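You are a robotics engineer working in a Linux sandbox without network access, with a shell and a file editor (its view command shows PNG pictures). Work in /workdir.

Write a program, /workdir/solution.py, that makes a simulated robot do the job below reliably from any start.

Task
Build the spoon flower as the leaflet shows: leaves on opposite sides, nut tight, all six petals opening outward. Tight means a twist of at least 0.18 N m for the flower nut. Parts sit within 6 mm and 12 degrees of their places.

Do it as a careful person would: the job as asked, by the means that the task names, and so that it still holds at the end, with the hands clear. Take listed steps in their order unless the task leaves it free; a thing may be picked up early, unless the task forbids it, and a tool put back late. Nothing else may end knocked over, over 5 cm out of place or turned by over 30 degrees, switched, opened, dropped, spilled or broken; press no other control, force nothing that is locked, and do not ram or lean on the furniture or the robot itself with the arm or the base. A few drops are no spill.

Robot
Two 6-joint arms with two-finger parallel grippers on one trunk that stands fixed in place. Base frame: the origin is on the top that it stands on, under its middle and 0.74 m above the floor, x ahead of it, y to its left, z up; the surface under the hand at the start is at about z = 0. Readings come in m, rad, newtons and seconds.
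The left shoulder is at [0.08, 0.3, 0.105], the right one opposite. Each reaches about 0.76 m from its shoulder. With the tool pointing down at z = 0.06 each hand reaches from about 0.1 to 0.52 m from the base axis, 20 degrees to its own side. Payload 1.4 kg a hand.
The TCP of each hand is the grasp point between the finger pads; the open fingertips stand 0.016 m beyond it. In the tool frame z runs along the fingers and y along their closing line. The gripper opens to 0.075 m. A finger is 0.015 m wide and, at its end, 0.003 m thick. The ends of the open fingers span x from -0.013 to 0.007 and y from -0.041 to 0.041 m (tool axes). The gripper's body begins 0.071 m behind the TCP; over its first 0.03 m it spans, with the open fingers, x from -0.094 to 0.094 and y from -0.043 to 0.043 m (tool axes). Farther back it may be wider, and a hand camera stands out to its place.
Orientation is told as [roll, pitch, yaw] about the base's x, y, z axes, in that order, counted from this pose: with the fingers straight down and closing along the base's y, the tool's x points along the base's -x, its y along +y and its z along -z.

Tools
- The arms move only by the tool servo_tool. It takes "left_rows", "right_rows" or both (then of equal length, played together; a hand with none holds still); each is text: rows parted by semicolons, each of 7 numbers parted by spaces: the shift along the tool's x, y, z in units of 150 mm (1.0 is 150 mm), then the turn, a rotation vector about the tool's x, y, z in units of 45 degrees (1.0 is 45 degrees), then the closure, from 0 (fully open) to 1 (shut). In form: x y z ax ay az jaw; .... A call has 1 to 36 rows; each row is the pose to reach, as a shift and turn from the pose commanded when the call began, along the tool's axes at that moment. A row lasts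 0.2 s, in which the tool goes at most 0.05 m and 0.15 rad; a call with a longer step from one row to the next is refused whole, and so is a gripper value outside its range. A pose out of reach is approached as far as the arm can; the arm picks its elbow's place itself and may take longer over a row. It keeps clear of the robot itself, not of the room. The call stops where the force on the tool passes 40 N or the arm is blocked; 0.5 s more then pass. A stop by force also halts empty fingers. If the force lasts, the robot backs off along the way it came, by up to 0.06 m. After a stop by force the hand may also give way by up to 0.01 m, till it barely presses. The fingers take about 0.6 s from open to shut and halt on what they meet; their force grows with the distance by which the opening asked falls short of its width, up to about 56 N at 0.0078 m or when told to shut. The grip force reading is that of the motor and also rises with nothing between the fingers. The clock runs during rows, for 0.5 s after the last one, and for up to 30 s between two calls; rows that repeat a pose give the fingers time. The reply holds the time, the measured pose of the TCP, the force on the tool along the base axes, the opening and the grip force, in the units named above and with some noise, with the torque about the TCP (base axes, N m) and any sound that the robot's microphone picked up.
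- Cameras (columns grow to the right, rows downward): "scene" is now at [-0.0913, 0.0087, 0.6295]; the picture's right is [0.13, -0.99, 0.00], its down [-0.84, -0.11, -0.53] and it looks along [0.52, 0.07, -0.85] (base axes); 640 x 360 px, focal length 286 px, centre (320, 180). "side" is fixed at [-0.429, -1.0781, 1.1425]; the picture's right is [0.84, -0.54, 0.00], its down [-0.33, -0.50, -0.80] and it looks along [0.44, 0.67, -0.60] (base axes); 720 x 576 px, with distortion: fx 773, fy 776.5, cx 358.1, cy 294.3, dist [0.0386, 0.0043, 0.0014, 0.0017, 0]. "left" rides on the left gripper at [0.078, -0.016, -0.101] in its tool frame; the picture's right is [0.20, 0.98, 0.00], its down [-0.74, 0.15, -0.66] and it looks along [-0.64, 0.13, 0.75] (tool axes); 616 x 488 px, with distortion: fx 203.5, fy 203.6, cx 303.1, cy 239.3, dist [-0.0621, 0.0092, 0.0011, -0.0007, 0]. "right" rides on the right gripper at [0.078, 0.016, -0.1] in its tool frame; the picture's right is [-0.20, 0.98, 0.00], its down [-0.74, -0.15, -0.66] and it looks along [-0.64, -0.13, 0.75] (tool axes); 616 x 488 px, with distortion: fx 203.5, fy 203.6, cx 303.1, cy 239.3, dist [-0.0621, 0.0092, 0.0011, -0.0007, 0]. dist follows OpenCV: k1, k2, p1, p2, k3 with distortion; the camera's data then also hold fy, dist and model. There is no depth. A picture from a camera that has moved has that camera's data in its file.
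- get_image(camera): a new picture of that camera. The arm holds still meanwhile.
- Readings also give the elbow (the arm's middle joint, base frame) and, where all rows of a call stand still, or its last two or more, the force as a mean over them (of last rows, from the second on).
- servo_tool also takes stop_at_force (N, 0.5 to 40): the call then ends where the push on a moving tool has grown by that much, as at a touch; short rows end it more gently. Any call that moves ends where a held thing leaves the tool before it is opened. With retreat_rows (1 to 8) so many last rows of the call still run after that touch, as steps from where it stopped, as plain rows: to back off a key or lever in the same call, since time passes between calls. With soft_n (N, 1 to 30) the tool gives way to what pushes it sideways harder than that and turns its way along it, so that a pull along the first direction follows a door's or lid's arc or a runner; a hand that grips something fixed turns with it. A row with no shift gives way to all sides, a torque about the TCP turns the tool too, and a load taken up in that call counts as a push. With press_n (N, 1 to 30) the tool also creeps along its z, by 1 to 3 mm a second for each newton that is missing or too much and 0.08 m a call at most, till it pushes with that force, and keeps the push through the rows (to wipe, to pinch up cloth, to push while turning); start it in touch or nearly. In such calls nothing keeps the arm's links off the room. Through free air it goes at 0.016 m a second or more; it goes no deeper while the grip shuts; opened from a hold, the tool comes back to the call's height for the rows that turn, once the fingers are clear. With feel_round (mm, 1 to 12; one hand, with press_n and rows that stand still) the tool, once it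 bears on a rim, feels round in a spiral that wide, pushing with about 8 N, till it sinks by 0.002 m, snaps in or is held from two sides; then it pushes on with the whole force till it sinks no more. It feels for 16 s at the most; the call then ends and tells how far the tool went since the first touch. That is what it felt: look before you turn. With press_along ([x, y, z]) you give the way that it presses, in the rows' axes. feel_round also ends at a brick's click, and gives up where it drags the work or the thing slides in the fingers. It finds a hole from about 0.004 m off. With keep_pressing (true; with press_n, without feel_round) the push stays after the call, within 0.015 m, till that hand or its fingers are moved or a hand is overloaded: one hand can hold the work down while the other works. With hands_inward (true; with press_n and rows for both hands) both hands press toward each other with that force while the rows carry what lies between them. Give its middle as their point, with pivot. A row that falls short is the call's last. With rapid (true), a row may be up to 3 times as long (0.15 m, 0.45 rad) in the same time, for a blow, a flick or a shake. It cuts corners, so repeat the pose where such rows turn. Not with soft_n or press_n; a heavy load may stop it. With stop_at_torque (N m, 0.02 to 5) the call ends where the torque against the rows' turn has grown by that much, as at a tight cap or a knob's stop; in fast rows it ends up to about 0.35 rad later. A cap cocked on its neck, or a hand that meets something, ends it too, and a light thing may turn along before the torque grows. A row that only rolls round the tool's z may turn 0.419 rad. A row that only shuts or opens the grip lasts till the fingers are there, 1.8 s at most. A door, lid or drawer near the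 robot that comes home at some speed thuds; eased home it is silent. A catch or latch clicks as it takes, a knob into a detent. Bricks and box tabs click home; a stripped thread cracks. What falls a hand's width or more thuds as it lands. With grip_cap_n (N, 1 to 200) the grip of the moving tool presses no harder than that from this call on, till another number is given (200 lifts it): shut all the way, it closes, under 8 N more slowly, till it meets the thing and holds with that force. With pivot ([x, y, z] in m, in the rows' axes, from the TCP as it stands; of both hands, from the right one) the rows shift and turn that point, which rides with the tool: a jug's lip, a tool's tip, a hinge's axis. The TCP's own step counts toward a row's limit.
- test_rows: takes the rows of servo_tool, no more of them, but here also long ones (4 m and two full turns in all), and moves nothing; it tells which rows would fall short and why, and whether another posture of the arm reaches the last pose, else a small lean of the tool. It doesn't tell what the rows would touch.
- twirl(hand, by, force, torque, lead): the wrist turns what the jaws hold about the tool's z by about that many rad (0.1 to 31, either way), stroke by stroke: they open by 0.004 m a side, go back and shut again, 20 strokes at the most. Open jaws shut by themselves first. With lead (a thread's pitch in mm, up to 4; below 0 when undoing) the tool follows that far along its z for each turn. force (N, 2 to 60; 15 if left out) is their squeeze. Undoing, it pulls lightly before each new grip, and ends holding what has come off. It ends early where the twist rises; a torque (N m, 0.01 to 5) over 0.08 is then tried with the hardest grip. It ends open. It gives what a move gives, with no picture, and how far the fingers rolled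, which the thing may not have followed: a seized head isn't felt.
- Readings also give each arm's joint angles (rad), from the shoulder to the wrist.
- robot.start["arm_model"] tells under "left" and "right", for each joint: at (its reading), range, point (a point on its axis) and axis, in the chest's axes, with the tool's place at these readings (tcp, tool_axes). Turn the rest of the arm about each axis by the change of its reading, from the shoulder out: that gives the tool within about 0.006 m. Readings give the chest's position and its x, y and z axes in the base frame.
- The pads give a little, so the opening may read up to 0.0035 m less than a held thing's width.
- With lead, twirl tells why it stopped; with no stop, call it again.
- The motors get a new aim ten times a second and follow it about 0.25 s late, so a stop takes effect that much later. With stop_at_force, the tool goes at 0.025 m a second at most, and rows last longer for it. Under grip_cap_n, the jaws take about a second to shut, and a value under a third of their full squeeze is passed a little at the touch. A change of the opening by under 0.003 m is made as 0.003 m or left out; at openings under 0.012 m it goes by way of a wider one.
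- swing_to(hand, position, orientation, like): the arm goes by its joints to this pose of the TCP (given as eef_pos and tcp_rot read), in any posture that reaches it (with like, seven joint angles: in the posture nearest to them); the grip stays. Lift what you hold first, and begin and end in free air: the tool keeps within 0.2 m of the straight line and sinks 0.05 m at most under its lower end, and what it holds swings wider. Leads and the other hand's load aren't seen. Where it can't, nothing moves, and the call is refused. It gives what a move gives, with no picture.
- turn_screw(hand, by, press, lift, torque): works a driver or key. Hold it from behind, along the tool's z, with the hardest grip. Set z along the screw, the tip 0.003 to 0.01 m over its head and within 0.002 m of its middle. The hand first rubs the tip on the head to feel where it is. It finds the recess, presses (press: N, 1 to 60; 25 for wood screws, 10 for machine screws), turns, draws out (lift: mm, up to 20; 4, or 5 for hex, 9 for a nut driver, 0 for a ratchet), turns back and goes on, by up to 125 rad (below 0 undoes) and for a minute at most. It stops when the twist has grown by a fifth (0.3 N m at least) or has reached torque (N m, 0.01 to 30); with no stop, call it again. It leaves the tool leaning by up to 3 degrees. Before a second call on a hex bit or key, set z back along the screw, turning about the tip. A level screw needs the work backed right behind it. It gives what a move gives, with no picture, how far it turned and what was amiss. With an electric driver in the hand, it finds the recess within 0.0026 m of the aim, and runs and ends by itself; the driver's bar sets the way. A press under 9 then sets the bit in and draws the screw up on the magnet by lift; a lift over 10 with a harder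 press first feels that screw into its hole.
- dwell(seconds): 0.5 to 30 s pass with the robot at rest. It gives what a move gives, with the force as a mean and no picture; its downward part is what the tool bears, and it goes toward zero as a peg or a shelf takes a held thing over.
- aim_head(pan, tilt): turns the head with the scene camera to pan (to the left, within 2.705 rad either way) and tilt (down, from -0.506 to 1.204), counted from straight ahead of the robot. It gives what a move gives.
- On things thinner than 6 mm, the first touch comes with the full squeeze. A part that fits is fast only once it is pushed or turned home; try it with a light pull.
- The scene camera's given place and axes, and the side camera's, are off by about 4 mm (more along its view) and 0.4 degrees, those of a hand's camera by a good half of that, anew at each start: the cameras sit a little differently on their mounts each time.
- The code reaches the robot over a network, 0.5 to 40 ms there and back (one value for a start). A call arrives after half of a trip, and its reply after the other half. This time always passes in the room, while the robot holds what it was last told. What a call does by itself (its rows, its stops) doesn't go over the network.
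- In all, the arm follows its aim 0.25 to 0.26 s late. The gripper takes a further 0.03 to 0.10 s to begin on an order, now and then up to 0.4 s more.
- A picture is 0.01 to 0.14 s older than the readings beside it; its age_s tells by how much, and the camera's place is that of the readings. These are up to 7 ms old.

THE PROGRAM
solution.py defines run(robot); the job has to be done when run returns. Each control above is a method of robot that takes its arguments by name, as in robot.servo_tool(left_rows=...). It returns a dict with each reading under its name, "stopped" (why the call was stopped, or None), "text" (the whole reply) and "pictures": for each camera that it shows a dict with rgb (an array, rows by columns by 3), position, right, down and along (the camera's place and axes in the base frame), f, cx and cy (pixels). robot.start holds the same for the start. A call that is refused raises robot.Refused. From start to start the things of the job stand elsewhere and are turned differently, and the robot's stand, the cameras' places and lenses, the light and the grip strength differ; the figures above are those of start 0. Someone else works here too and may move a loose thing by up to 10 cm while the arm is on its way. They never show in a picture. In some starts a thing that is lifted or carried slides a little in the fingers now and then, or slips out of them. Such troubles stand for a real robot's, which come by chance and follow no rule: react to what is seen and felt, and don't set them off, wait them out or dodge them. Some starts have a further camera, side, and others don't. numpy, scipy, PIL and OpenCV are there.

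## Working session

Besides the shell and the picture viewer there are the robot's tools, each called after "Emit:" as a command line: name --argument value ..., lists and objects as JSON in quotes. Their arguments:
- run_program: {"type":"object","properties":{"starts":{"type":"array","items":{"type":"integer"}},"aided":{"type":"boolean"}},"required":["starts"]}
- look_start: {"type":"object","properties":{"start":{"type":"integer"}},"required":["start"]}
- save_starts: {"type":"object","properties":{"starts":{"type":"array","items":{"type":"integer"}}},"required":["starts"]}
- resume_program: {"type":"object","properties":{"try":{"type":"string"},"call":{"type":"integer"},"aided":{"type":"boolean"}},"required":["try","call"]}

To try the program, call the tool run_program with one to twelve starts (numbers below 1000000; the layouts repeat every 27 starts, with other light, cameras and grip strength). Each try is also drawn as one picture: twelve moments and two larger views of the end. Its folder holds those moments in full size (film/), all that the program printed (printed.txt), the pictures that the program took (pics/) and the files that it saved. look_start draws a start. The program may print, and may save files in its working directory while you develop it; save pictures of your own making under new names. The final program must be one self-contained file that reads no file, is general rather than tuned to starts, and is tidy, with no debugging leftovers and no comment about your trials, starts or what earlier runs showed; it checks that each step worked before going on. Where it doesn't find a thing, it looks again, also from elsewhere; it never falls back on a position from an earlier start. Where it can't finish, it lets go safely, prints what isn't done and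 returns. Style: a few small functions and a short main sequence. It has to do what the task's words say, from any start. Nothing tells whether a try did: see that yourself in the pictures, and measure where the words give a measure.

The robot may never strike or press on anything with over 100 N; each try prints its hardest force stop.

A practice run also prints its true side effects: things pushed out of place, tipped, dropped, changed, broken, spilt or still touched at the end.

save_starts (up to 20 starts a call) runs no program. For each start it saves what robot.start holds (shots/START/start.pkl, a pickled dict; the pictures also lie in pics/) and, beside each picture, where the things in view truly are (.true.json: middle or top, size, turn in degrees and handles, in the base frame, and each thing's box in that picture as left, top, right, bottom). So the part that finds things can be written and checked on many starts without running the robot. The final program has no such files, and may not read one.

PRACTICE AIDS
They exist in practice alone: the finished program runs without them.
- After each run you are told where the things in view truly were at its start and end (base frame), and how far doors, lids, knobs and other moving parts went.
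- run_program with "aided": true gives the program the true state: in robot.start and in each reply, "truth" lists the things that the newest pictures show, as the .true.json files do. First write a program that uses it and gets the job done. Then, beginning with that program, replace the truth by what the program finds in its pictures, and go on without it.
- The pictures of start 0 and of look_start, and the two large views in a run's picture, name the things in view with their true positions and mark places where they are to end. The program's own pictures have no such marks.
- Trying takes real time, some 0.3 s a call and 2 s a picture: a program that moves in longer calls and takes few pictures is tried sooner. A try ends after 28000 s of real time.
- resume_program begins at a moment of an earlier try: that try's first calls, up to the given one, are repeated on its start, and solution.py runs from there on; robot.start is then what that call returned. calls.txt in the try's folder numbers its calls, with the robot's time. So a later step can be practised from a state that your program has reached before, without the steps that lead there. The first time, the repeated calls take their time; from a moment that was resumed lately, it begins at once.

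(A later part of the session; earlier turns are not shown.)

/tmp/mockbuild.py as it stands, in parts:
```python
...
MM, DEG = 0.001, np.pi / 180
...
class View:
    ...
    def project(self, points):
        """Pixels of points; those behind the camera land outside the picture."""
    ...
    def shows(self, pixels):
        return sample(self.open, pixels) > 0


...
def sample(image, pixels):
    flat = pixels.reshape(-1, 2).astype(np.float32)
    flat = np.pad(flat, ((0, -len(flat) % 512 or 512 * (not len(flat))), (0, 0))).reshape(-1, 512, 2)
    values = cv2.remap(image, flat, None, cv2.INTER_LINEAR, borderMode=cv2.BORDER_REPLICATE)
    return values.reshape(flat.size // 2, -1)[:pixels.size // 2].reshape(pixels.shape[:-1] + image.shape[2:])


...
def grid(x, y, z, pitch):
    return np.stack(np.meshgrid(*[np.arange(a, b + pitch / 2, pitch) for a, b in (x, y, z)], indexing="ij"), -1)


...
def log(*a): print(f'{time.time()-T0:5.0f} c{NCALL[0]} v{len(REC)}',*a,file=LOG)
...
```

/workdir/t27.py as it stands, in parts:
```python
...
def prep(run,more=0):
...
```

View /workdir/v/a.png

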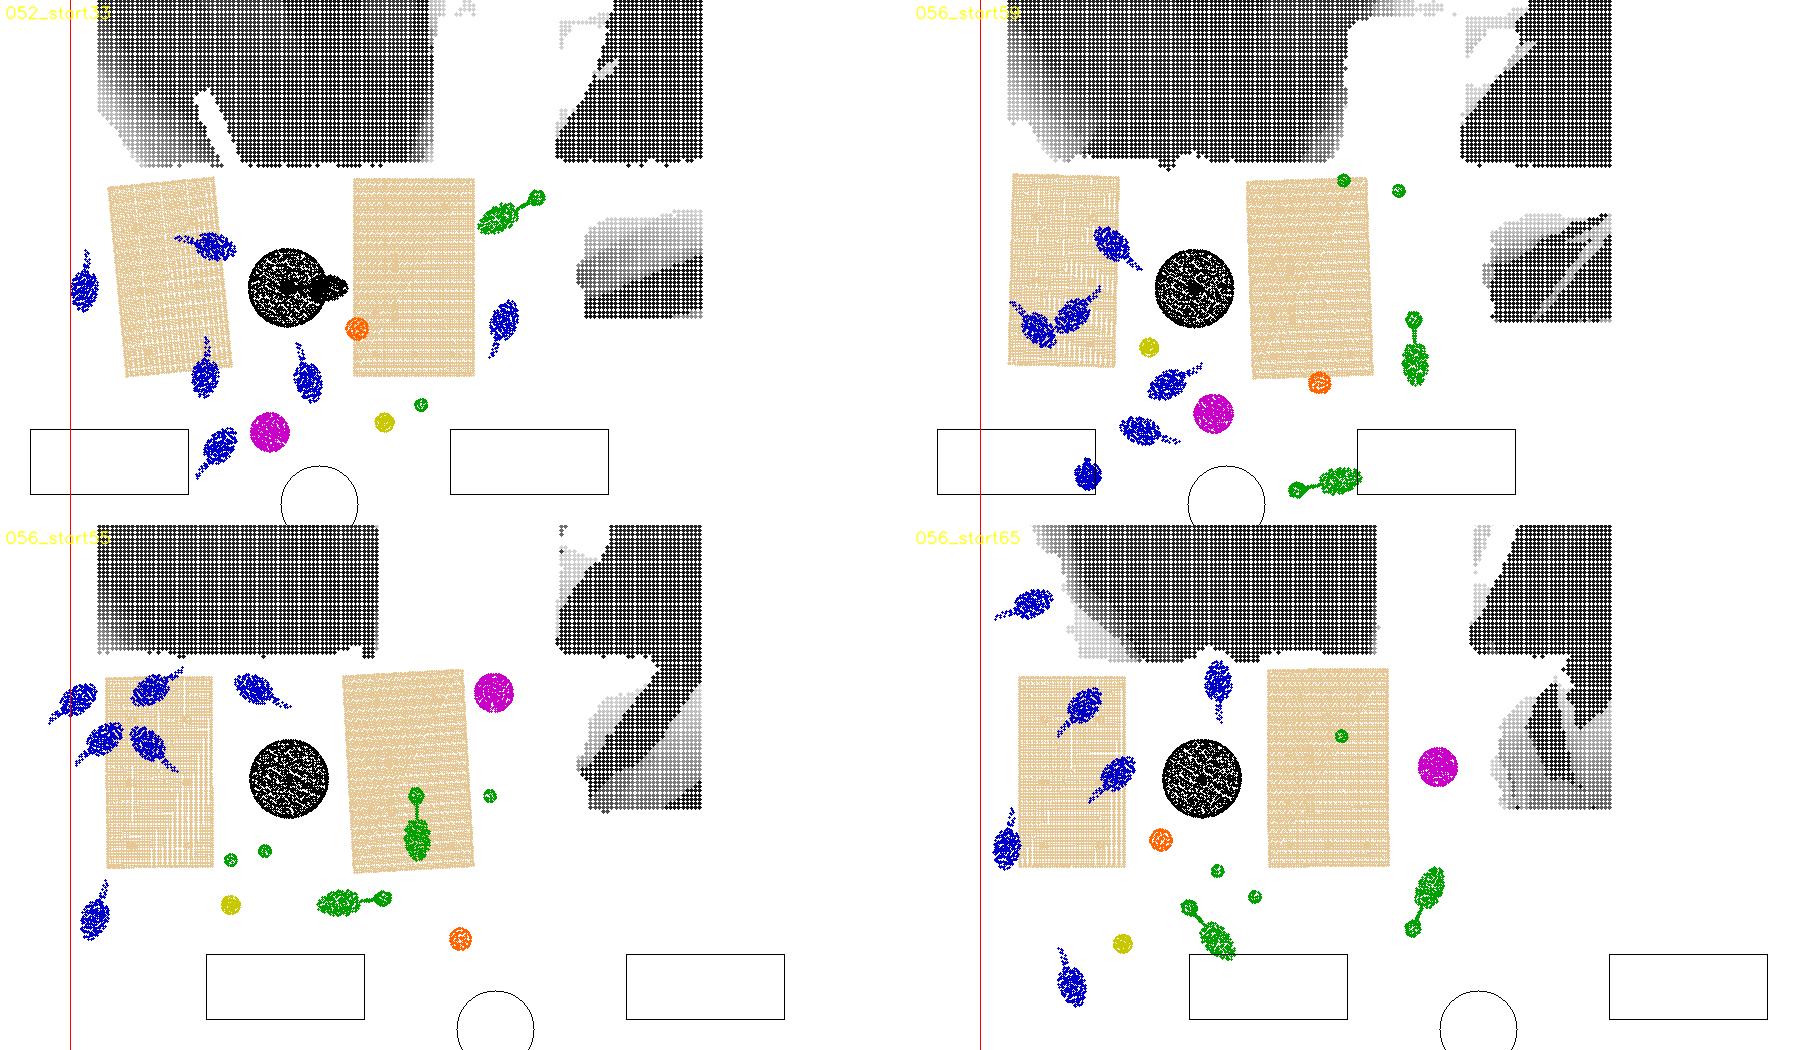

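```bash
cd /workdir; export OMP_NUM_THREADS=1; cat > t49.py <<'EOF'
from t27 import *
for run in sys.argv[1:]:
    w,V=prep(run); x0,y0=w.stand.T[:2,3]; G=[cv2.GaussianBlur(np.log(v.rgb.mean(2,dtype=np.float32)+10),(0,0),1.5) for v in w.first]; G=[g-cv2.GaussianBlur(g,(0,0),8) for g in G]
    uv=grid((-0.18,0.18),(0.01,0.2),(0,0),0.004).reshape(-1,3); R=[]
    for x in np.arange(0.14,0.24,0.004):
        for lean in np.arange(0,45,2.5):
            P=np.c_[x0+x+uv[:,1]*np.tan(lean*DEG),y0+uv[:,0],uv[:,1]]; px=[v.project(P) for v in w.first]; m=np.array([v.shows(p) for v,p in zip(w.first,px)]); I=np.array([sample(g,p) for g,p in zip(G,px)])*m
            R.append((((I.sum(0)**2-(I**2).sum(0)).sum())/((I**2).sum(0)*(m.sum(0)-1)).sum(),round(x,3),lean))
    C=w.clutter; C=C[(abs(C[:,1]-y0)<0.1)&(C[:,0]>x0+0.1)]
    print(run,np.array(sorted(R)[::-1][:3]).round(3).tolist(),'hull front',[round(np.median([c[:,0].min() for y in np.unique(C[:,1]) if len(c:=C[(C[:,1]==y)&(abs(C[:,2]-z)<0.003)])])-x0,3) for z in (0.012,0.06,0.12,0.18,0.24)])
EOF
timeout 500 python3 t49.py 056_start55 056_start78
```

```text
056_start55 [[0.77, 0.18, 30.0], [0.769, 0.184, 30.0], [0.764, 0.184, 27.5]] hull front [np.float64(0.18), np.float64(0.18), np.float64(0.18), np.float64(0.18), np.float64(0.18)]
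056_start78 [[0.796, 0.18, 30.0], [0.767, 0.184, 27.5], [0.756, 0.188, 27.5]] hull front [np.float64(0.182), np.float64(0.182), np.float64(0.182), np.float64(0.182), np.float64(0.182)]
```

```bash
cd /workdir && wc -l src/* && cat src/f_room.py src/g_world.py
```

```text
   145 src/a_base.py
    95 src/b_camera.py
   137 src/c_shapes.py
   167 src/d_fit.py
   123 src/e_arm.py
   140 src/f_room.py
   115 src/g_world.py
   133 src/h_grasp.py
   206 src/i_find.py
   265 src/j_survey.py
   198 src/k_pick.py
   285 src/l_mount.py
    53 src/m_main.py
  2062 total
# ---------------------------------------------------------------- keeping clear of things

def chain(p, q, radius, n):
    """Balls (x, y, z, radius) along a line, from millimetres."""
    return np.c_[np.linspace(p, q, n), np.full(n, radius)] * MM


def finger_balls():
    balls = []
    for z in (14.5, 10, 4, -3, -12, -24, -40, -58):
        radius, back = 1.5 + (16 - z) * 0.116, -8.5 - (16 - z) * 0.89
        balls.append(chain((6.5 - radius, radius, z), (back + radius, radius, z), radius, 5))
    return np.vstack(balls)


FINGER_BALLS = finger_balls()
HAND_BALLS = np.vstack([chain((-16, y, -90), (-86, y, -90), 25, 4) for y in (-25, 0, 25)]
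                       + [chain((-44, 0, -125), (-44, 0, -170), 35, 2), chain((0, 0, -130), (70, 0, -130), 14, 4)])
LENS_BALL = np.array([[92, 20, -120, 24]]) * MM
COARSE = np.r_[0:2 * len(FINGER_BALLS):7, -len(HAND_BALLS) - 1:0]     # enough of the hand's balls to keep other links off
LINK_BALLS = {1: chain((0, 0, 60), (0, 0, 264), 42, 5), 2: np.r_[chain((0, -18, 0), (0, 18, 0), 45, 2),
              chain((-60, 0, 50), (-60, 0, 245), 38, 5)],
              3: np.r_[chain((0, 0, 37), (0, 0, 74), 45, 2), chain((-40, 0, 74), (-70, 0, 74), 31, 2)]}
TRUNK = np.vstack([chain((0, 0, 0), (0, 0, 30), 57, 2), chain((0, 0, 80), (-120, 0, 450), 26, 12),
                   chain((75, -300, 105), (75, 300, 105), 48, 2)])
POSTS = np.vstack([chain((60, y, 20), (60, y, 105), 45, 3) for y in (-300, 300)])
# The robot's own guard against collisions takes some pieces to be larger than they are.
KNUCKLES = chain((-84, 28, -49), (11, 28, -49), 2, 4)
UPPER_ARM = chain((0, 0, 0), (0, 0, 264), 43, 9)
BERTH = np.outer(np.repeat([15, 38, 8], [5, 7, 4]), [0, 0, 0, MM])      # added to the links, between the arms
FOOT = np.array([0.047, 0.113, 0.058])                                  # half the box around each arm's foot


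def carry(T, balls):
    centres = apply(T, balls[:, :3])
    return np.concatenate([centres, np.broadcast_to(balls[:, 3:], centres.shape[:-1] + (1,))], -1)


def hand_balls(side, gap):
    finger = FINGER_BALLS + [0, gap / 2, 0, 0]
    return np.vstack([finger, finger * [1, -1, 1, 1], HAND_BALLS, LENS_BALL * [1, 1 if side == "right" else -1, 1, 1]])


def body(arm, q, gap):
    """Balls that cover the hand, and others that cover the arm."""
    hand = arm.true(q)
    F = frames(arm.side, backward(arm.side, hand))
    links = np.concatenate([carry(F[j], balls) for j, balls in LINK_BALLS.items()], -2)
    return carry(hand, hand_balls(arm.side, gap)), links


def apart(balls, others):
    """The least distance between two sets of balls."""
    a, b = np.float32(balls[..., :, None, :]), np.float32(others[..., None, :, :])
    return (np.sqrt(sum((a[..., k] - b[..., k]) ** 2 for k in range(3))) - a[..., 3] - b[..., 3]).min((-1, -2))


def off_feet(balls):
    """The least distance of the balls from the arms' feet."""
    beyond = abs(abs(balls[..., :3]) - SHOULDER["left"] * [1, 1, 0]) - FOOT
    return (norm(beyond.clip(0), axis=-1) - balls[..., 3]).min(-1)


def guard_room(side, q, gap):
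    """How far the hand is from where the guard would stop it at the trunk, the feet or its own upper arm."""
    F, knuckles, hand = frames(side, q), KNUCKLES + [0, gap / 2, 0, 0], hand_balls(side, gap)[COARSE]
    hand[-1, 3] -= 10 * MM
    hand = carry(F[-1], np.r_[hand, knuckles, knuckles * [1, -1, 1, 1]])
    return np.min([apart(hand, TRUNK), apart(hand, carry(F[1], UPPER_ARM)), off_feet(hand)], 0)


class Space:
    """The free space of one arm, as things stand."""

    def __init__(self, arm, other, points, limits):
        self.arm, self.tree, self.limits = arm, cKDTree(points, balanced_tree=False, compact_nodes=False), limits
        self.other = self.guarded = np.array([[0, 0, -9, 0]])
        if other:
            hand, links = body(other, other.q, other.gap)
            self.other, self.guarded = np.r_[hand[COARSE], links], np.r_[hand[COARSE], links + BERTH]

    def free(self, balls):
        """How far the balls are from the things and from the bench."""
        distance = self.tree.query(balls[..., :3], distance_upper_bound=balls[..., 3].max(initial=0) + 0.04)[0]
        return (np.minimum(distance, balls[..., 2]) - balls[..., 3]).min(-1)

    def clearance(self, q, gap, load=None):
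        """The room left at these joint angles. All but the fingers want 8 mm more, and at a pinch do with less."""
        hand, links = body(self.arm, q, gap)
        fingers, bulk = np.split(hand, [2 * len(FINGER_BALLS)], -2)
        whole, wide = (np.concatenate([hand[..., COARSE, :], rest], -2) for rest in (links, links + BERTH))
        inside = np.minimum(whole[..., :3] - self.limits[0], self.limits[1] - whole[..., :3]).min(-1) - whole[..., 3]
        room = [self.free(bulk), self.free(links), guard_room(self.arm.side, q, gap) + 2 * MM, apart(links[..., 5:, :], TRUNK),
                apart(wide, self.guarded) - 2 * MM, inside.min(-1)]
        room = np.min(room, 0) - 8 * MM
        room = np.minimum(np.maximum(room, np.minimum(0.4 * room, room + 4 * MM)), self.free(fingers))
        if load is not None:
            load = carry(self.arm.true(q), load)
            room = np.min([room, self.free(load), off_feet(load), apart(load[..., ::5, :], np.r_[TRUNK, self.other])], 0)
        return np.where(slack(q) > 0, room, -1)

    def advance(self, a, b, gap, load, ends, margin):
        """How far the straight way between joint angles stays clear by the margin, or near its ends by what they have."""
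        q = np.linspace(a, b, 2 + int(abs(b - a).max() / 0.04))
        tips = forward(self.arm.side, q)[:, :3, 3]
        need = np.min([np.minimum(room - MM + 12 * margin * norm(tips - tip, axis=1), margin) for tip, room in ends], 0)
        for at in range(0, len(q), 12):
            tight = np.flatnonzero(self.clearance(q[at:at + 12], gap, load) < need[at:at + 12])
            if len(tight):
                return q[max(0, at + tight[0] - 2)]
        return b

    def route(self, start, goal, gap, load=None):
        """Joint angles that lead to the goal: two trees of free ways grow, mostly upward, till they meet."""
        side, pair = self.arm.side, np.array([start, goal])
        ends = list(zip(forward(side, pair)[:, :3, 3], self.clearance(pair, gap, load)))
        for margin in (15 * MM, 8 * MM, 2 * MM) if ends[1][1] > -8 * MM else ():
            advance = functools.partial(self.advance, gap=gap, load=load, ends=ends, margin=margin)
            trees, new = [[[start]], [[goal]]], [start]
            for attempt in range(200):
                grown, facing = trees[attempt % 2], trees[1 - attempt % 2]
                if attempt:
                    way = grown[RNG.integers(len(grown)) * RNG.integers(2)]
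                    raised = shift(*RNG.normal(0, 0.02 + attempt * 5e-4, 2), RNG.uniform(0.02, 0.2)) @ forward(side, way[-1])
                    aim = np.clip(backward(side, raised) + RNG.normal(0, attempt * 3e-3, 6), LOW + 0.1, HIGH - 0.1)
                    new = way + [advance(way[-1], aim)]
                    if norm(new[-1] - way[-1]) < 0.05:
                        continue
                    grown.append(new)
                rest = min(facing, key=lambda way: norm(way[-1] - new[-1]))
                end = advance(rest[-1], new[-1])
                if end is new[-1]:
                    way = (new + rest[::-1])[::1 - 2 * (attempt % 2)]
                    for i in range(len(way)):
                        far = next((k for k in range(len(way) - 1, i + 1, -1) if advance(way[i], way[k]) is way[k]), i + 1)
                        del way[i + 1:far]
                    return way[1:]
                if norm(end - rest[-1]) > 0.05:
                    facing.append(rest + [end])
        raise Blocked(f"no free way for the {side} arm")
# ---------------------------------------------------------------- what is known of the bench

FOLDED = np.array([0, -20, 75, 80, 0, 0]) * DEG
FIXTURES = "stand", "stem board", "petal board"
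# The steps of the leaflet: the part, its height on the stand in mm and its turn in degrees.
STEPS = [("sleeve", 20, 0), ("leaf", 56, 0), ("sleeve", 68, 0), ("leaf", 104, 180), ("sleeve", 116, 0), ("holder", 152, 0),
         ("disc", 170, 0), ("nut", 185, 0)] + [("petal", 156.8, yaw) for yaw in (0, 120, 240, 60, 180, 300)]
LEAF, HOLDER, NUT = 1, 5, 7


class Part:
    def __init__(self, kind, T, score=1.0):
        self.kind, self.shape, self.T, self.score = kind, SHAPES[kind], T, score
        self.arm, self.hold, self.width = None, None, None
        self.spread = np.array([0.03, 0.03, 1e-4, 1e-4, 1e-4, 0.2] if kind in FIXTURES else [5 * MM] * 3 + [0.1] * 3)

    @property
    def middle(self):
        return apply(self.T, self.shape.middle)[0]

    def load(self):
        """Balls that cover the part, in the frame of the hand that holds it."""
        points = apply(self.hold, thin(self.shape.skin, 5 * MM))
        return np.c_[points, np.full(len(points), MM)]


class World:
    def __init__(self, robot):
        self.robot, self.left, self.right = robot, Arm(robot, "left"), Arm(robot, "right")
        self.arms, self.parts, self.end = (self.left, self.right), [], None
        self.built, self.tight = {}, False                      # for each step done, its part's pose on the stand
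        self.stand = Part("stand", turn("z", -np.pi / 2))       # its x is the way that the first leaf points
        self.clutter, self.limits = np.array([[0, 0, -1.0]]), np.array([[-0.35, -0.8, -1], [0.9, 0.9, 2]])

    def other(self, arm):
        return self.right if arm is self.left else self.left

    def look(self, arm=None):
        """A picture by the arm's camera, or else by the head's."""
        camera, balls = arm.side if arm else "scene", [np.r_[np.minimum(TRUNK, [9, 9, 9, 45 * MM]), POSTS]]
        for each in self.arms:
            hand, links = body(each, each.q, each.gap)
            balls += [links + [0, 0, 0, 10 * MM]] + ([] if each is arm else [hand + [0, 0, 0, 3 * MM]])
        return View(self.robot.get_image(camera=camera)["pictures"][camera], arm, np.vstack(balls))

    def loose(self, kind):
        return [part for part in self.parts if part.kind == kind]

    def to_do(self):
        return [step for step in range(len(STEPS)) if step not in self.built]

    def seat(self, step):
        """Where the part of a step belongs."""
        kind, height, yaw = STEPS[step]
        if kind == "petal":
            holder = self.built.get(HOLDER, np.eye(4))
            return self.stand.T @ turn("z", heading(holder[:3, 0]) + yaw * DEG) @ shift(21 * MM, 0, height * MM)
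        return self.stand.T @ turn("z", yaw * DEG) @ shift(z=height * MM)

    def record(self, step, T):
        """Notes that the part of a step sits on the stand in that pose, or for None that it does not."""
        self.built.pop(step, None)
        if T is not None:
            self.built[step] = inv(self.stand.T) @ T
        self.stand.shape = SHAPES["stand"]
        for k, pose in self.built.items():
            self.stand.shape = self.stand.shape.joined(SHAPES[STEPS[k][0]], pose)

    def held(self, arm):
        return next((part for part in self.parts if part.arm is arm), None)

    def space(self, arm, without=(), alone=False, later=False):
        """The arm's free space. Alone, the other arm is taken to be out of the way; later, the flower to be finished."""
        for part in self.parts:
            if part.arm:
                part.T = part.arm.pose @ part.hold
        things = [part for part in self.parts if part.arm is not arm and part not in without]
        things += [Part(STEPS[step][0], self.seat(step)) for step in self.to_do() if later]
        points = np.vstack([self.clutter] + [apply(part.T, part.shape.skin) for part in things])
        return Space(arm, None if alone else self.other(arm), points, self.limits)

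    def follow(self, arm, goal):
        """Takes the arm to these joint angles along a free way."""
        part, space = self.held(arm), self.space(arm)
        load = part and part.load()
        for q in space.route(arm.q, goal, arm.gap, load):
            arm.travel(q, functools.partial(space.clearance, gap=arm.gap, load=load))

    def make_room(self, arm, poses):
        """Sends the other arm off if it is in the way of these hand poses."""
        q, part = arm.joints(poses), self.held(arm)
        with_it, alone = (self.space(arm, alone=alone).clearance(q, arm.gap, part and part.load()) for alone in (False, True))
        if (with_it < np.minimum(alone, 10 * MM)).any():
            self.park(self.other(arm))

    def move(self, arm, T):
        """Takes the hand to a pose, if need be after sending the other arm off."""
        self.make_room(arm, T)
        try:
            self.follow(arm, arm.joints(T))
        except Blocked:
            self.park(self.other(arm))
            self.follow(arm, arm.joints(T))

    def open(self, arm, gap):
        """Sets the empty fingers to that gap, if need be after drawing back from what is near."""
        space = self.space(arm)
        if min(space.clearance(arm.q, each) for each in np.linspace(arm.gap, gap, 8)) < 3 * MM:
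            self.park(arm)
        arm.grip(gap)

    def park(self, arm):
        """Folds the arm up, turned away from the other one."""
        folded = FOLDED + np.outer([25, 10, 0, -10], [DEG if arm is self.left else -DEG, 0, 0, 0, 0, 0])
        self.follow(arm, folded[np.minimum(self.space(arm).clearance(folded, arm.gap), 0.02).argmax()])
```

```bash
cd /workdir && cat src/h_grasp.py src/k_pick.py
```

```text
# ---------------------------------------------------------------- choosing a grasp

PAD = shift(2 * MM, 0, 11.5 * MM)      # the spot on the finger pads that meets a part
SPARE, LIFT = 12 * MM, 35 * MM         # how much wider than a part the fingers open, and from how far they come
AROUND, OVER = range(0, 360, 12), range(-180, 180, 6)
FACES = BOWLS["petal"] @ shift(12 * MM, 0, -3 * MM) @ turn("x", np.pi / 2)
# How a part is held to be mounted: its width there, the spots, and the hand's headings, tilts and best tilt.
MAIN_GRASPS = [("sleeve", 16, [shift(z=25 * MM)], AROUND, range(-36, 91, 9), 54),
               ("leaf", 18, [shift(z=6 * MM), shift(z=8.5 * MM)], (-150, -30, 30, 150), range(-55, 66, 5), 55),
               ("holder", 47.2, [shift(z=12.5 * MM)], range(30, 360, 60), range(-35, 46, 5), 25),
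               ("disc", 30, [shift(z=7.7 * MM)], AROUND, range(-32, 41, 6), 20),
               ("nut", 25, [shift(z=19 * MM)], AROUND, range(-36, 43, 6), 30),
               ("petal", 36, [shift(21.3 * MM, 0, 50.1 * MM)], (0, 180), range(-180, 180, 4), 58),
               ("petal", 7, [FACES], (0, 180), OVER, 50)]
# How it is held so that the other hand can take it over.
OTHER_GRASPS = [("sleeve", 16, [shift(z=7 * MM)], AROUND, range(90, 181, 9), 120),
                ("leaf", 6, [shift(22 * MM, 0, 9.5 * MM)], (0, 180), OVER, 150),
                ("holder", 52, [shift(z=2 * MM)], AROUND, range(135, 181, 9), 180),
                ("disc", 30, [shift(z=0.3 * MM)], AROUND, range(140, 181, 8), 180),
                ("nut", 15.6, [shift(z=5 * MM)], AROUND, range(72, 181, 9), 135),
                ("petal", 6, [shift(z=9 * MM), shift(z=19 * MM)], (0, 180), OVER, 100),
                ("petal", 39, [BOWLS["petal"] @ shift(-3 * MM)], (-25, 25, 155, 205), range(-60, 61, 6), 0)]


class Grasps:
    """Poses of the hand in a part's frame, the merit of each, and how wide the part is there."""

    def __init__(self, poses, merit, width):
        self.poses, self.merit, self.width = poses, merit, width

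    def rated(self, room, least=-2 * MM):
        """Those that have at least that much room, which adds to their merit; the best come first."""
        merit = self.merit + np.minimum(room, 4 * MM) + 3 * np.minimum(room - MM, 0)
        order = np.argsort(-merit)
        order = order[room[order] >= least]
        return Grasps(self.poses[order], merit[order], self.width)

    def some(self, count):
        """The best and a few others."""
        keep = np.unique(np.geomspace(1, len(self.merit), count).astype(int)) - 1 if len(self.merit) > count else slice(None)
        return Grasps(self.poses[keep], self.merit[keep], self.width)

    @property
    def best(self):
        return self.merit.max(initial=-np.inf)


def family(kind, width, spots, yaws, tilts, best):
    poses = np.array([spot @ pointing(yaw * DEG, tilt * DEG) @ inv(PAD) for spot in spots for yaw in yaws for tilt in tilts])
    balls = carry(poses, hand_balls("left", (width + 4) * MM))
    poses = poses[(cKDTree(SHAPES[kind].skin).query(balls[..., :3])[0] - balls[..., 3]).min(1) > MM]
    return Grasps(poses, -abs(np.arccos(-poses[:, 2, 2].clip(-1, 1)) / DEG - best) * 0.05 * MM, width * MM)


@functools.cache
def grasps(kind, main=True):
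    return [family(*row) for row in (MAIN_GRASPS if main else OTHER_GRASPS) if row[0] == kind]


def room_along(space, stations):
    """The least clearance over stations, each a stack of hand poses and a gap. Near the joints' limits it counts less."""
    q = [space.arm.joints(poses) for poses, _ in stations]
    ease = np.min([slack(each) for each in q], 0)
    room = np.where(ease > 3 * DEG, (ease / DEG - 2) * 0.4 * MM, -1)
    for each, (_, gap) in zip(q, stations):
        good = room > -2 * MM
        if good.any():
            room[good] = np.minimum(room[good], space.clearance(each[good], gap))
    return room


def to_pick(space, T, choice, least=-2 * MM):
    """The grasps with which the hand can come down on a part that lies in that pose."""
    poses, width = T @ choice.poses, choice.width
    stations = [(shift(z=lift) @ poses, width + SPARE) for lift in (0, LIFT / 3, LIFT)] + [(poses, width)]
    return choice.rated(room_along(space, stations), least)


def resting(kind, pitch, askew=(0, 0, 0)):
    """The pose of a part that rests in that pitch on the bench, at the origin."""
    lean = twist(np.r_[0, 0, 0, askew]) @ turn("y", pitch * DEG)
    skin = apply(lean, SHAPES[kind].skin)
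    return shift(*-skin[:, :2].mean(0), -skin[:, 2].min()) @ lean


def pitch_of(part):
    return max(KINDS[part.kind][1], key=lambda pitch: turn("y", pitch * DEG)[2, :3] @ part.T[2, :3])


def from_above(kind, pitch, choice):
    """The grasps that keep the hand off the bench, wherever a part may lie in that pitch."""
    balls = carry(resting(kind, pitch) @ choice.poses, hand_balls("left", choice.width + SPARE))
    fingers, bulk = np.split(balls[..., 2] - balls[..., 3], [2 * len(FINGER_BALLS)], 1)
    return choice.rated(np.minimum(fingers.min(1), bulk.min(1) - 8 * MM), 1.5 * MM)


def free_places(space, kind, pitches, askew=0):
    """Random poses in which a part could rest on the bare bench; the later ones are askew by up to that angle."""
    for lean in np.linspace(-0.3 * askew, askew, 2000).clip(0):
        place = shift(*RNG.uniform([0.1, -0.3], [0.5, 0.45])) @ turn("z", RNG.uniform(0, 2 * np.pi))
        place = place @ resting(kind, RNG.choice(pitches), RNG.normal(0, lean, 3))
        points = apply(place, SHAPES[kind].skin[::10])
        if min(space.tree.query(points)[0].min(), off_feet(points @ np.eye(3, 4))) > 22 * MM and (points < space.limits[1] - 0.1).all():
            yield place


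def ways_to_move(world, part, later=False):
    """Each arm with the grasps in which it can pick the part up."""
    spaces = [world.space(arm, [part], alone=True, later=later) for arm in world.arms]
    return [(space.arm, to_pick(space, part.T, choice).some(30))
            for space in spaces for choice in grasps(part.kind) + grasps(part.kind, False)]


def ease(world, part, later=False):
    return max(choice.best for _, choice in ways_to_move(world, part, later))


def better_place(world, part, taker, wanted, later):
    """An arm, its grasps and a place to put the part, from where the taker can pick it up as wanted, now or later."""
    spaces = {arm: world.space(arm, [part], alone=True, later=later) for arm in world.arms}
    ways, found = ways_to_move(world, part), []
    for count, place in enumerate(free_places(spaces[taker], part.kind, [pitch_of(part)])):
        after = to_pick(spaces[taker], place, wanted.some(30), MM).best
        for arm, choice in ways:
            if choice.best > -1 and (after > -1 or count % 10 == 0):
                there = to_pick(spaces[arm], place, choice)
                merit = there.best + max(after, -0.05) - norm(place[:2, 3] - [0.25, 0]) / 100
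                found += [(merit, arm, there, place)] * len(there.poses[:1])
        if count > 60 and sum(merit > -0.02 for merit, *_ in found) > 8:
            break
    if not found:
        raise Failed(f"no way to move a {part.kind}")
    return max(found, key=first)[1:]
# ---------------------------------------------------------------- picking parts up

FORCE, UP, BACK = 40, shift(z=LIFT), shift(z=-LIFT)


def check_hold(arm, part):
    if not -4.5 * MM < arm.gap - part.width < 2.5 * MM:
        raise Failed(f"the {part.kind} is not in the {arm.side} hand as it should be")


def close_on(world, arm, part, pose, width):
    """From close by, looks whether the part is still there, and shuts the hand on it in that pose."""
    start, giver = arm.pose, part.arm
    arm.settle(start, 1.5 * MM)
    screens = [(hand_solids(giver.gap), giver.pose)] if giver else []
    spread = [3 * MM] * 3 + [3 * DEG] * 3 if giver else [4 * MM, 4 * MM, 1.5 * MM, 1e-4, 1e-4, 8 * DEG]
    views, frame = [world.look(arm)], shift(*part.middle)
    T, met = max((fit(part.shape, part.T, views, spread, reaches + (4, 3, 2, 2, 1.5), screens, frame=frame)
                  for reaches in ((), (14, 8))), key=lambda each: each[1].mean())
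    if met.mean() < 0.25:
        raise Failed(f"the {part.kind} is no longer where it was")
    goal = T @ pose
    near = shift(*unit((start - part.T @ pose)[:3, 3]) * 9 * MM) @ goal
    arm.glide(start, near, 4 * MM)
    arm.settle(near, 1.2 * MM, 5)
    arm.glide(near, goal)
    if norm((arm.pose - goal)[:3, 3]) > 2 * MM:
        arm.settle(goal, 2 * MM, 4)
    x, _, z = (inv(arm.pose) @ goal)[:3, 3]
    arm.grip(0, 200 if part.kind == "petal" else FORCE)
    part.arm, part.hold, part.width = arm, shift(x, 0, z) @ inv(pose), width
    check_hold(arm, part)


def take(world, arm, part, choice):
    """Picks a part off the bench with the best of these grasps."""
    goal = part.T @ choice.poses[0]
    world.open(arm, choice.width + SPARE)
    world.make_room(arm, goal)
    world.move(arm, UP @ goal)
    arm.settle(UP @ goal, 1.5 * MM)
    close_on(world, arm, part, choice.poses[0], choice.width)
    arm.glide(arm.pose, shift(z=0.045) @ goal, 8 * MM)
    check_hold(arm, part)


def put(world, arm, place):
    """Sets the part that the arm holds down in that pose."""
    part = world.held(arm)
    goal = shift(z=0.5 * MM) @ place @ inv(part.hold)
    world.make_room(arm, goal)
    world.move(arm, UP @ goal)
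    arm.settle(UP @ goal, 1.5 * MM)
    arm.glide(UP @ goal, goal, 3 * MM)
    part.arm, part.T = None, shift(*(arm.pose - goal)[:2, 3]) @ place
    arm.grip(part.width + SPARE)
    arm.glide(goal, UP @ goal, 8 * MM)


def relocate(world, part, taker, wanted, later=False):
    helper, choice, place = better_place(world, part, taker, wanted, later)
    take(world, helper, part, choice)
    put(world, helper, place)


def pick_up(world, arm, part, wanted):
    """Picks a part up with one of the wanted grasps; if need be, it is first put in a better place."""
    for _ in range(3):
        choice = to_pick(world.space(arm, [part], alone=True), part.T, wanted, MM)
        if len(choice.poses):
            return take(world, arm, part, choice)
        relocate(world, part, arm, wanted)
    raise Failed(f"the {part.kind} cannot be picked up as it has to be")


@functools.cache
def offers():
    """Easy poses of the right hand between the two arms."""
    batches = (forward("right", q[slack(q) > 15 * DEG]) for q in RNG.uniform(LOW, HIGH, (20, 20000, 6)))
    return np.concatenate([poses[(abs(poses[:, :3, 3] - [0.28, 0, 0.21]) < [0.17, 0.3, 0.13]).all(1)] for poses in batches])


def beside(pose, width, wanted):
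    """The wanted grasps that the left hand can take while the right one holds the part in that pose."""
    left, right = hand_balls("left", wanted.width + SPARE), hand_balls("right", width + SPARE)
    for balls in left, right:
        balls[2 * len(FINGER_BALLS):, 3] += 6 * MM
    room = apart(carry(wanted.poses, left), carry(pose, right)) - 3 * MM
    reached = (slack(backward("left", offers()[:300, None] @ inv(pose) @ wanted.poses)) > 15 * DEG).mean(0)
    return wanted.rated(np.minimum(room, (reached - 0.015) * 0.1), 0)


def meeting(world, part, wanted):
    """The pose in which the right hand is to hold the part out, and the grasp with which the left one takes it."""
    wanted = beside(inv(part.hold), part.width, wanted)
    T, which = RNG.choice(offers(), 20000) @ part.hold, RNG.integers(len(wanted.poses), size=20000)
    hands = [(world.right, T @ inv(part.hold), part.width + SPARE), (world.left, T @ wanted.poses[which], wanted.width + SPARE)]
    good = np.flatnonzero(slack(world.left.joints(hands[1][1])) > 10 * DEG)[:500]
    room, bodies = [], []
    for arm, poses, gap in hands:
        stations = [(poses[good], gap), (poses[good] @ BACK, gap)]
        room.append(room_along(world.space(arm, [part], alone=True), stations))
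        pieces = [body(arm, arm.joints(poses), gap) for poses, _ in stations]
        balls = np.concatenate([each for hand, links in pieces for each in (hand, links + BERTH)], 1)
        bodies.append(balls[:, balls[0, :, 3] > 0.012])
    room = np.min(room + [apart(*bodies) - 10 * MM], 0)
    if room.max() < 2 * MM:
        raise Failed(f"no room to hand the {part.kind} over")
    best = good[(np.minimum(room, 12 * MM) + wanted.merit[which[good]] - T[good, 2, 3] / 50 - (room < 2 * MM)).argmax()]
    return T[best], wanted.poses[which[best]]


def hand_over(world, part, wanted):
    """Passes a part from the right hand to the left one."""
    left, right = world.arms
    T, pose = meeting(world, part, wanted)
    world.open(left, wanted.width + SPARE)
    giving, gap = T @ inv(part.hold), part.width + SPARE
    world.move(right, giving)
    right.settle(giving, 1.5 * MM)
    part.T = right.pose @ part.hold
    world.follow(left, left.joints(part.T @ pose @ BACK))
    left.settle(part.T @ pose @ BACK, 1.5 * MM)
    close_on(world, left, part, pose, wanted.width)
    right.grip(gap)
    right.glide(giving, giving @ BACK, 6 * MM)


def swung(T, pad, degrees):
    """The poses of a held part that has swung between the pads."""
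    return pad @ turn("y", np.array(degrees) * DEG) @ inv(pad) @ T


def inspect(world, part):
    """Shows the part in the left hand to the right camera from several sides, to learn how it lies between the pads."""
    left, right = world.arms
    mirror = np.diag([1, -1, 1, 1])
    poses = RNG.choice(mirror @ offers() @ mirror, 400)
    middles = apply(poses @ part.hold, part.shape.middle)[:, 0]
    room = world.space(left, alone=True).clearance(left.joints(poses), left.gap, part.load())
    pose = poses[(5 * np.minimum(room, 0.03) - norm(middles - [0.25, -0.1, 0.08], axis=1)).argmax()]
    world.move(left, pose)
    left.settle(pose, 1)
    views, T = [world.look(left)], left.pose @ part.hold
    for _ in range(3):
        post = viewpoint(world.space(right), apply(T, part.shape.middle)[0], [view.eye for view in views], (0.2, 1), 0.04)[1]
        with contextlib.suppress(Blocked):
            if post is not None:
                world.follow(right, right.joints(post))
                views.append(world.look(right))
    pad = left.pose @ PAD
    options = dict(views=views, spread=[2 * MM] * 3 + [6 * DEG] * 3, reaches=(8, 5, 5, 4, 3, 2, 2, 1.5, 1.5),
                   screens=[(hand_solids(left.gap), left.pose)], frame=pad)
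    T = best_fit(part.shape, swung(T, pad, range(-48, 49, 12)), **options)[0]
    T, met = search(part.shape, T, **options)
    if met.mean() < 0.35:
        raise Failed(f"the {part.kind} is not seen in the left hand")
    part.hold = inv(left.pose) @ T


@functools.lru_cache(8)
def first_grasp(world, kind, pitch, wanted):
    """The arm that is to pick a part up, and its grasps: the left one if it can at once hold it as wanted."""
    choice = from_above(kind, pitch, wanted)
    if len(choice.poses):
        return world.left, choice
    choice = from_above(kind, pitch, grasps(kind, False)[0])
    fitting = np.array([beside(pose, choice.width, wanted).best for pose in choice.poses]).clip(min=-1)
    return world.right, choice.rated(fitting - fitting.max(initial=-0.5) + 4 * MM, 0)


def fetch(world, kind, wishes):
    """Gets the handiest part of that kind into the left hand, held as in one of the wishes."""
    plans = []
    for part in world.loose(kind):
        spaces, movable = {arm: world.space(arm, [part], alone=True) for arm in world.arms}, ease(world, part)
        for wanted in wishes:
            arm, choice = first_grasp(world, kind, pitch_of(part), wanted)
            if len(choice.poses):
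                merit = max(to_pick(spaces[arm], part.T, choice, MM).best, movable - 0.05, -1) + wanted.best
                plans.append((merit - 0.06 * (arm is world.right), part, wanted, arm, choice))
    if not plans:
        raise Failed(f"there is no {kind} that can be taken")
    _, part, wanted, arm, choice = max(plans, key=first)
    pick_up(world, arm, part, choice)
    if arm is world.right:
        hand_over(world, part, wanted)
    return part


def put_away(world, arm):
    """Sets down what the arm still holds, wherever there is room."""
    part = world.held(arm)
    space, held = world.space(arm, alone=True), Grasps(inv(part.hold)[None], np.zeros(1), part.width)
    for place in free_places(space, part.kind, KINDS[part.kind][1][:1], 1.5):
        if to_pick(space, place, held, 1.5 * MM).best > -1:
            return put(world, arm, place)
    raise Failed(f"no place for the {part.kind}")
```

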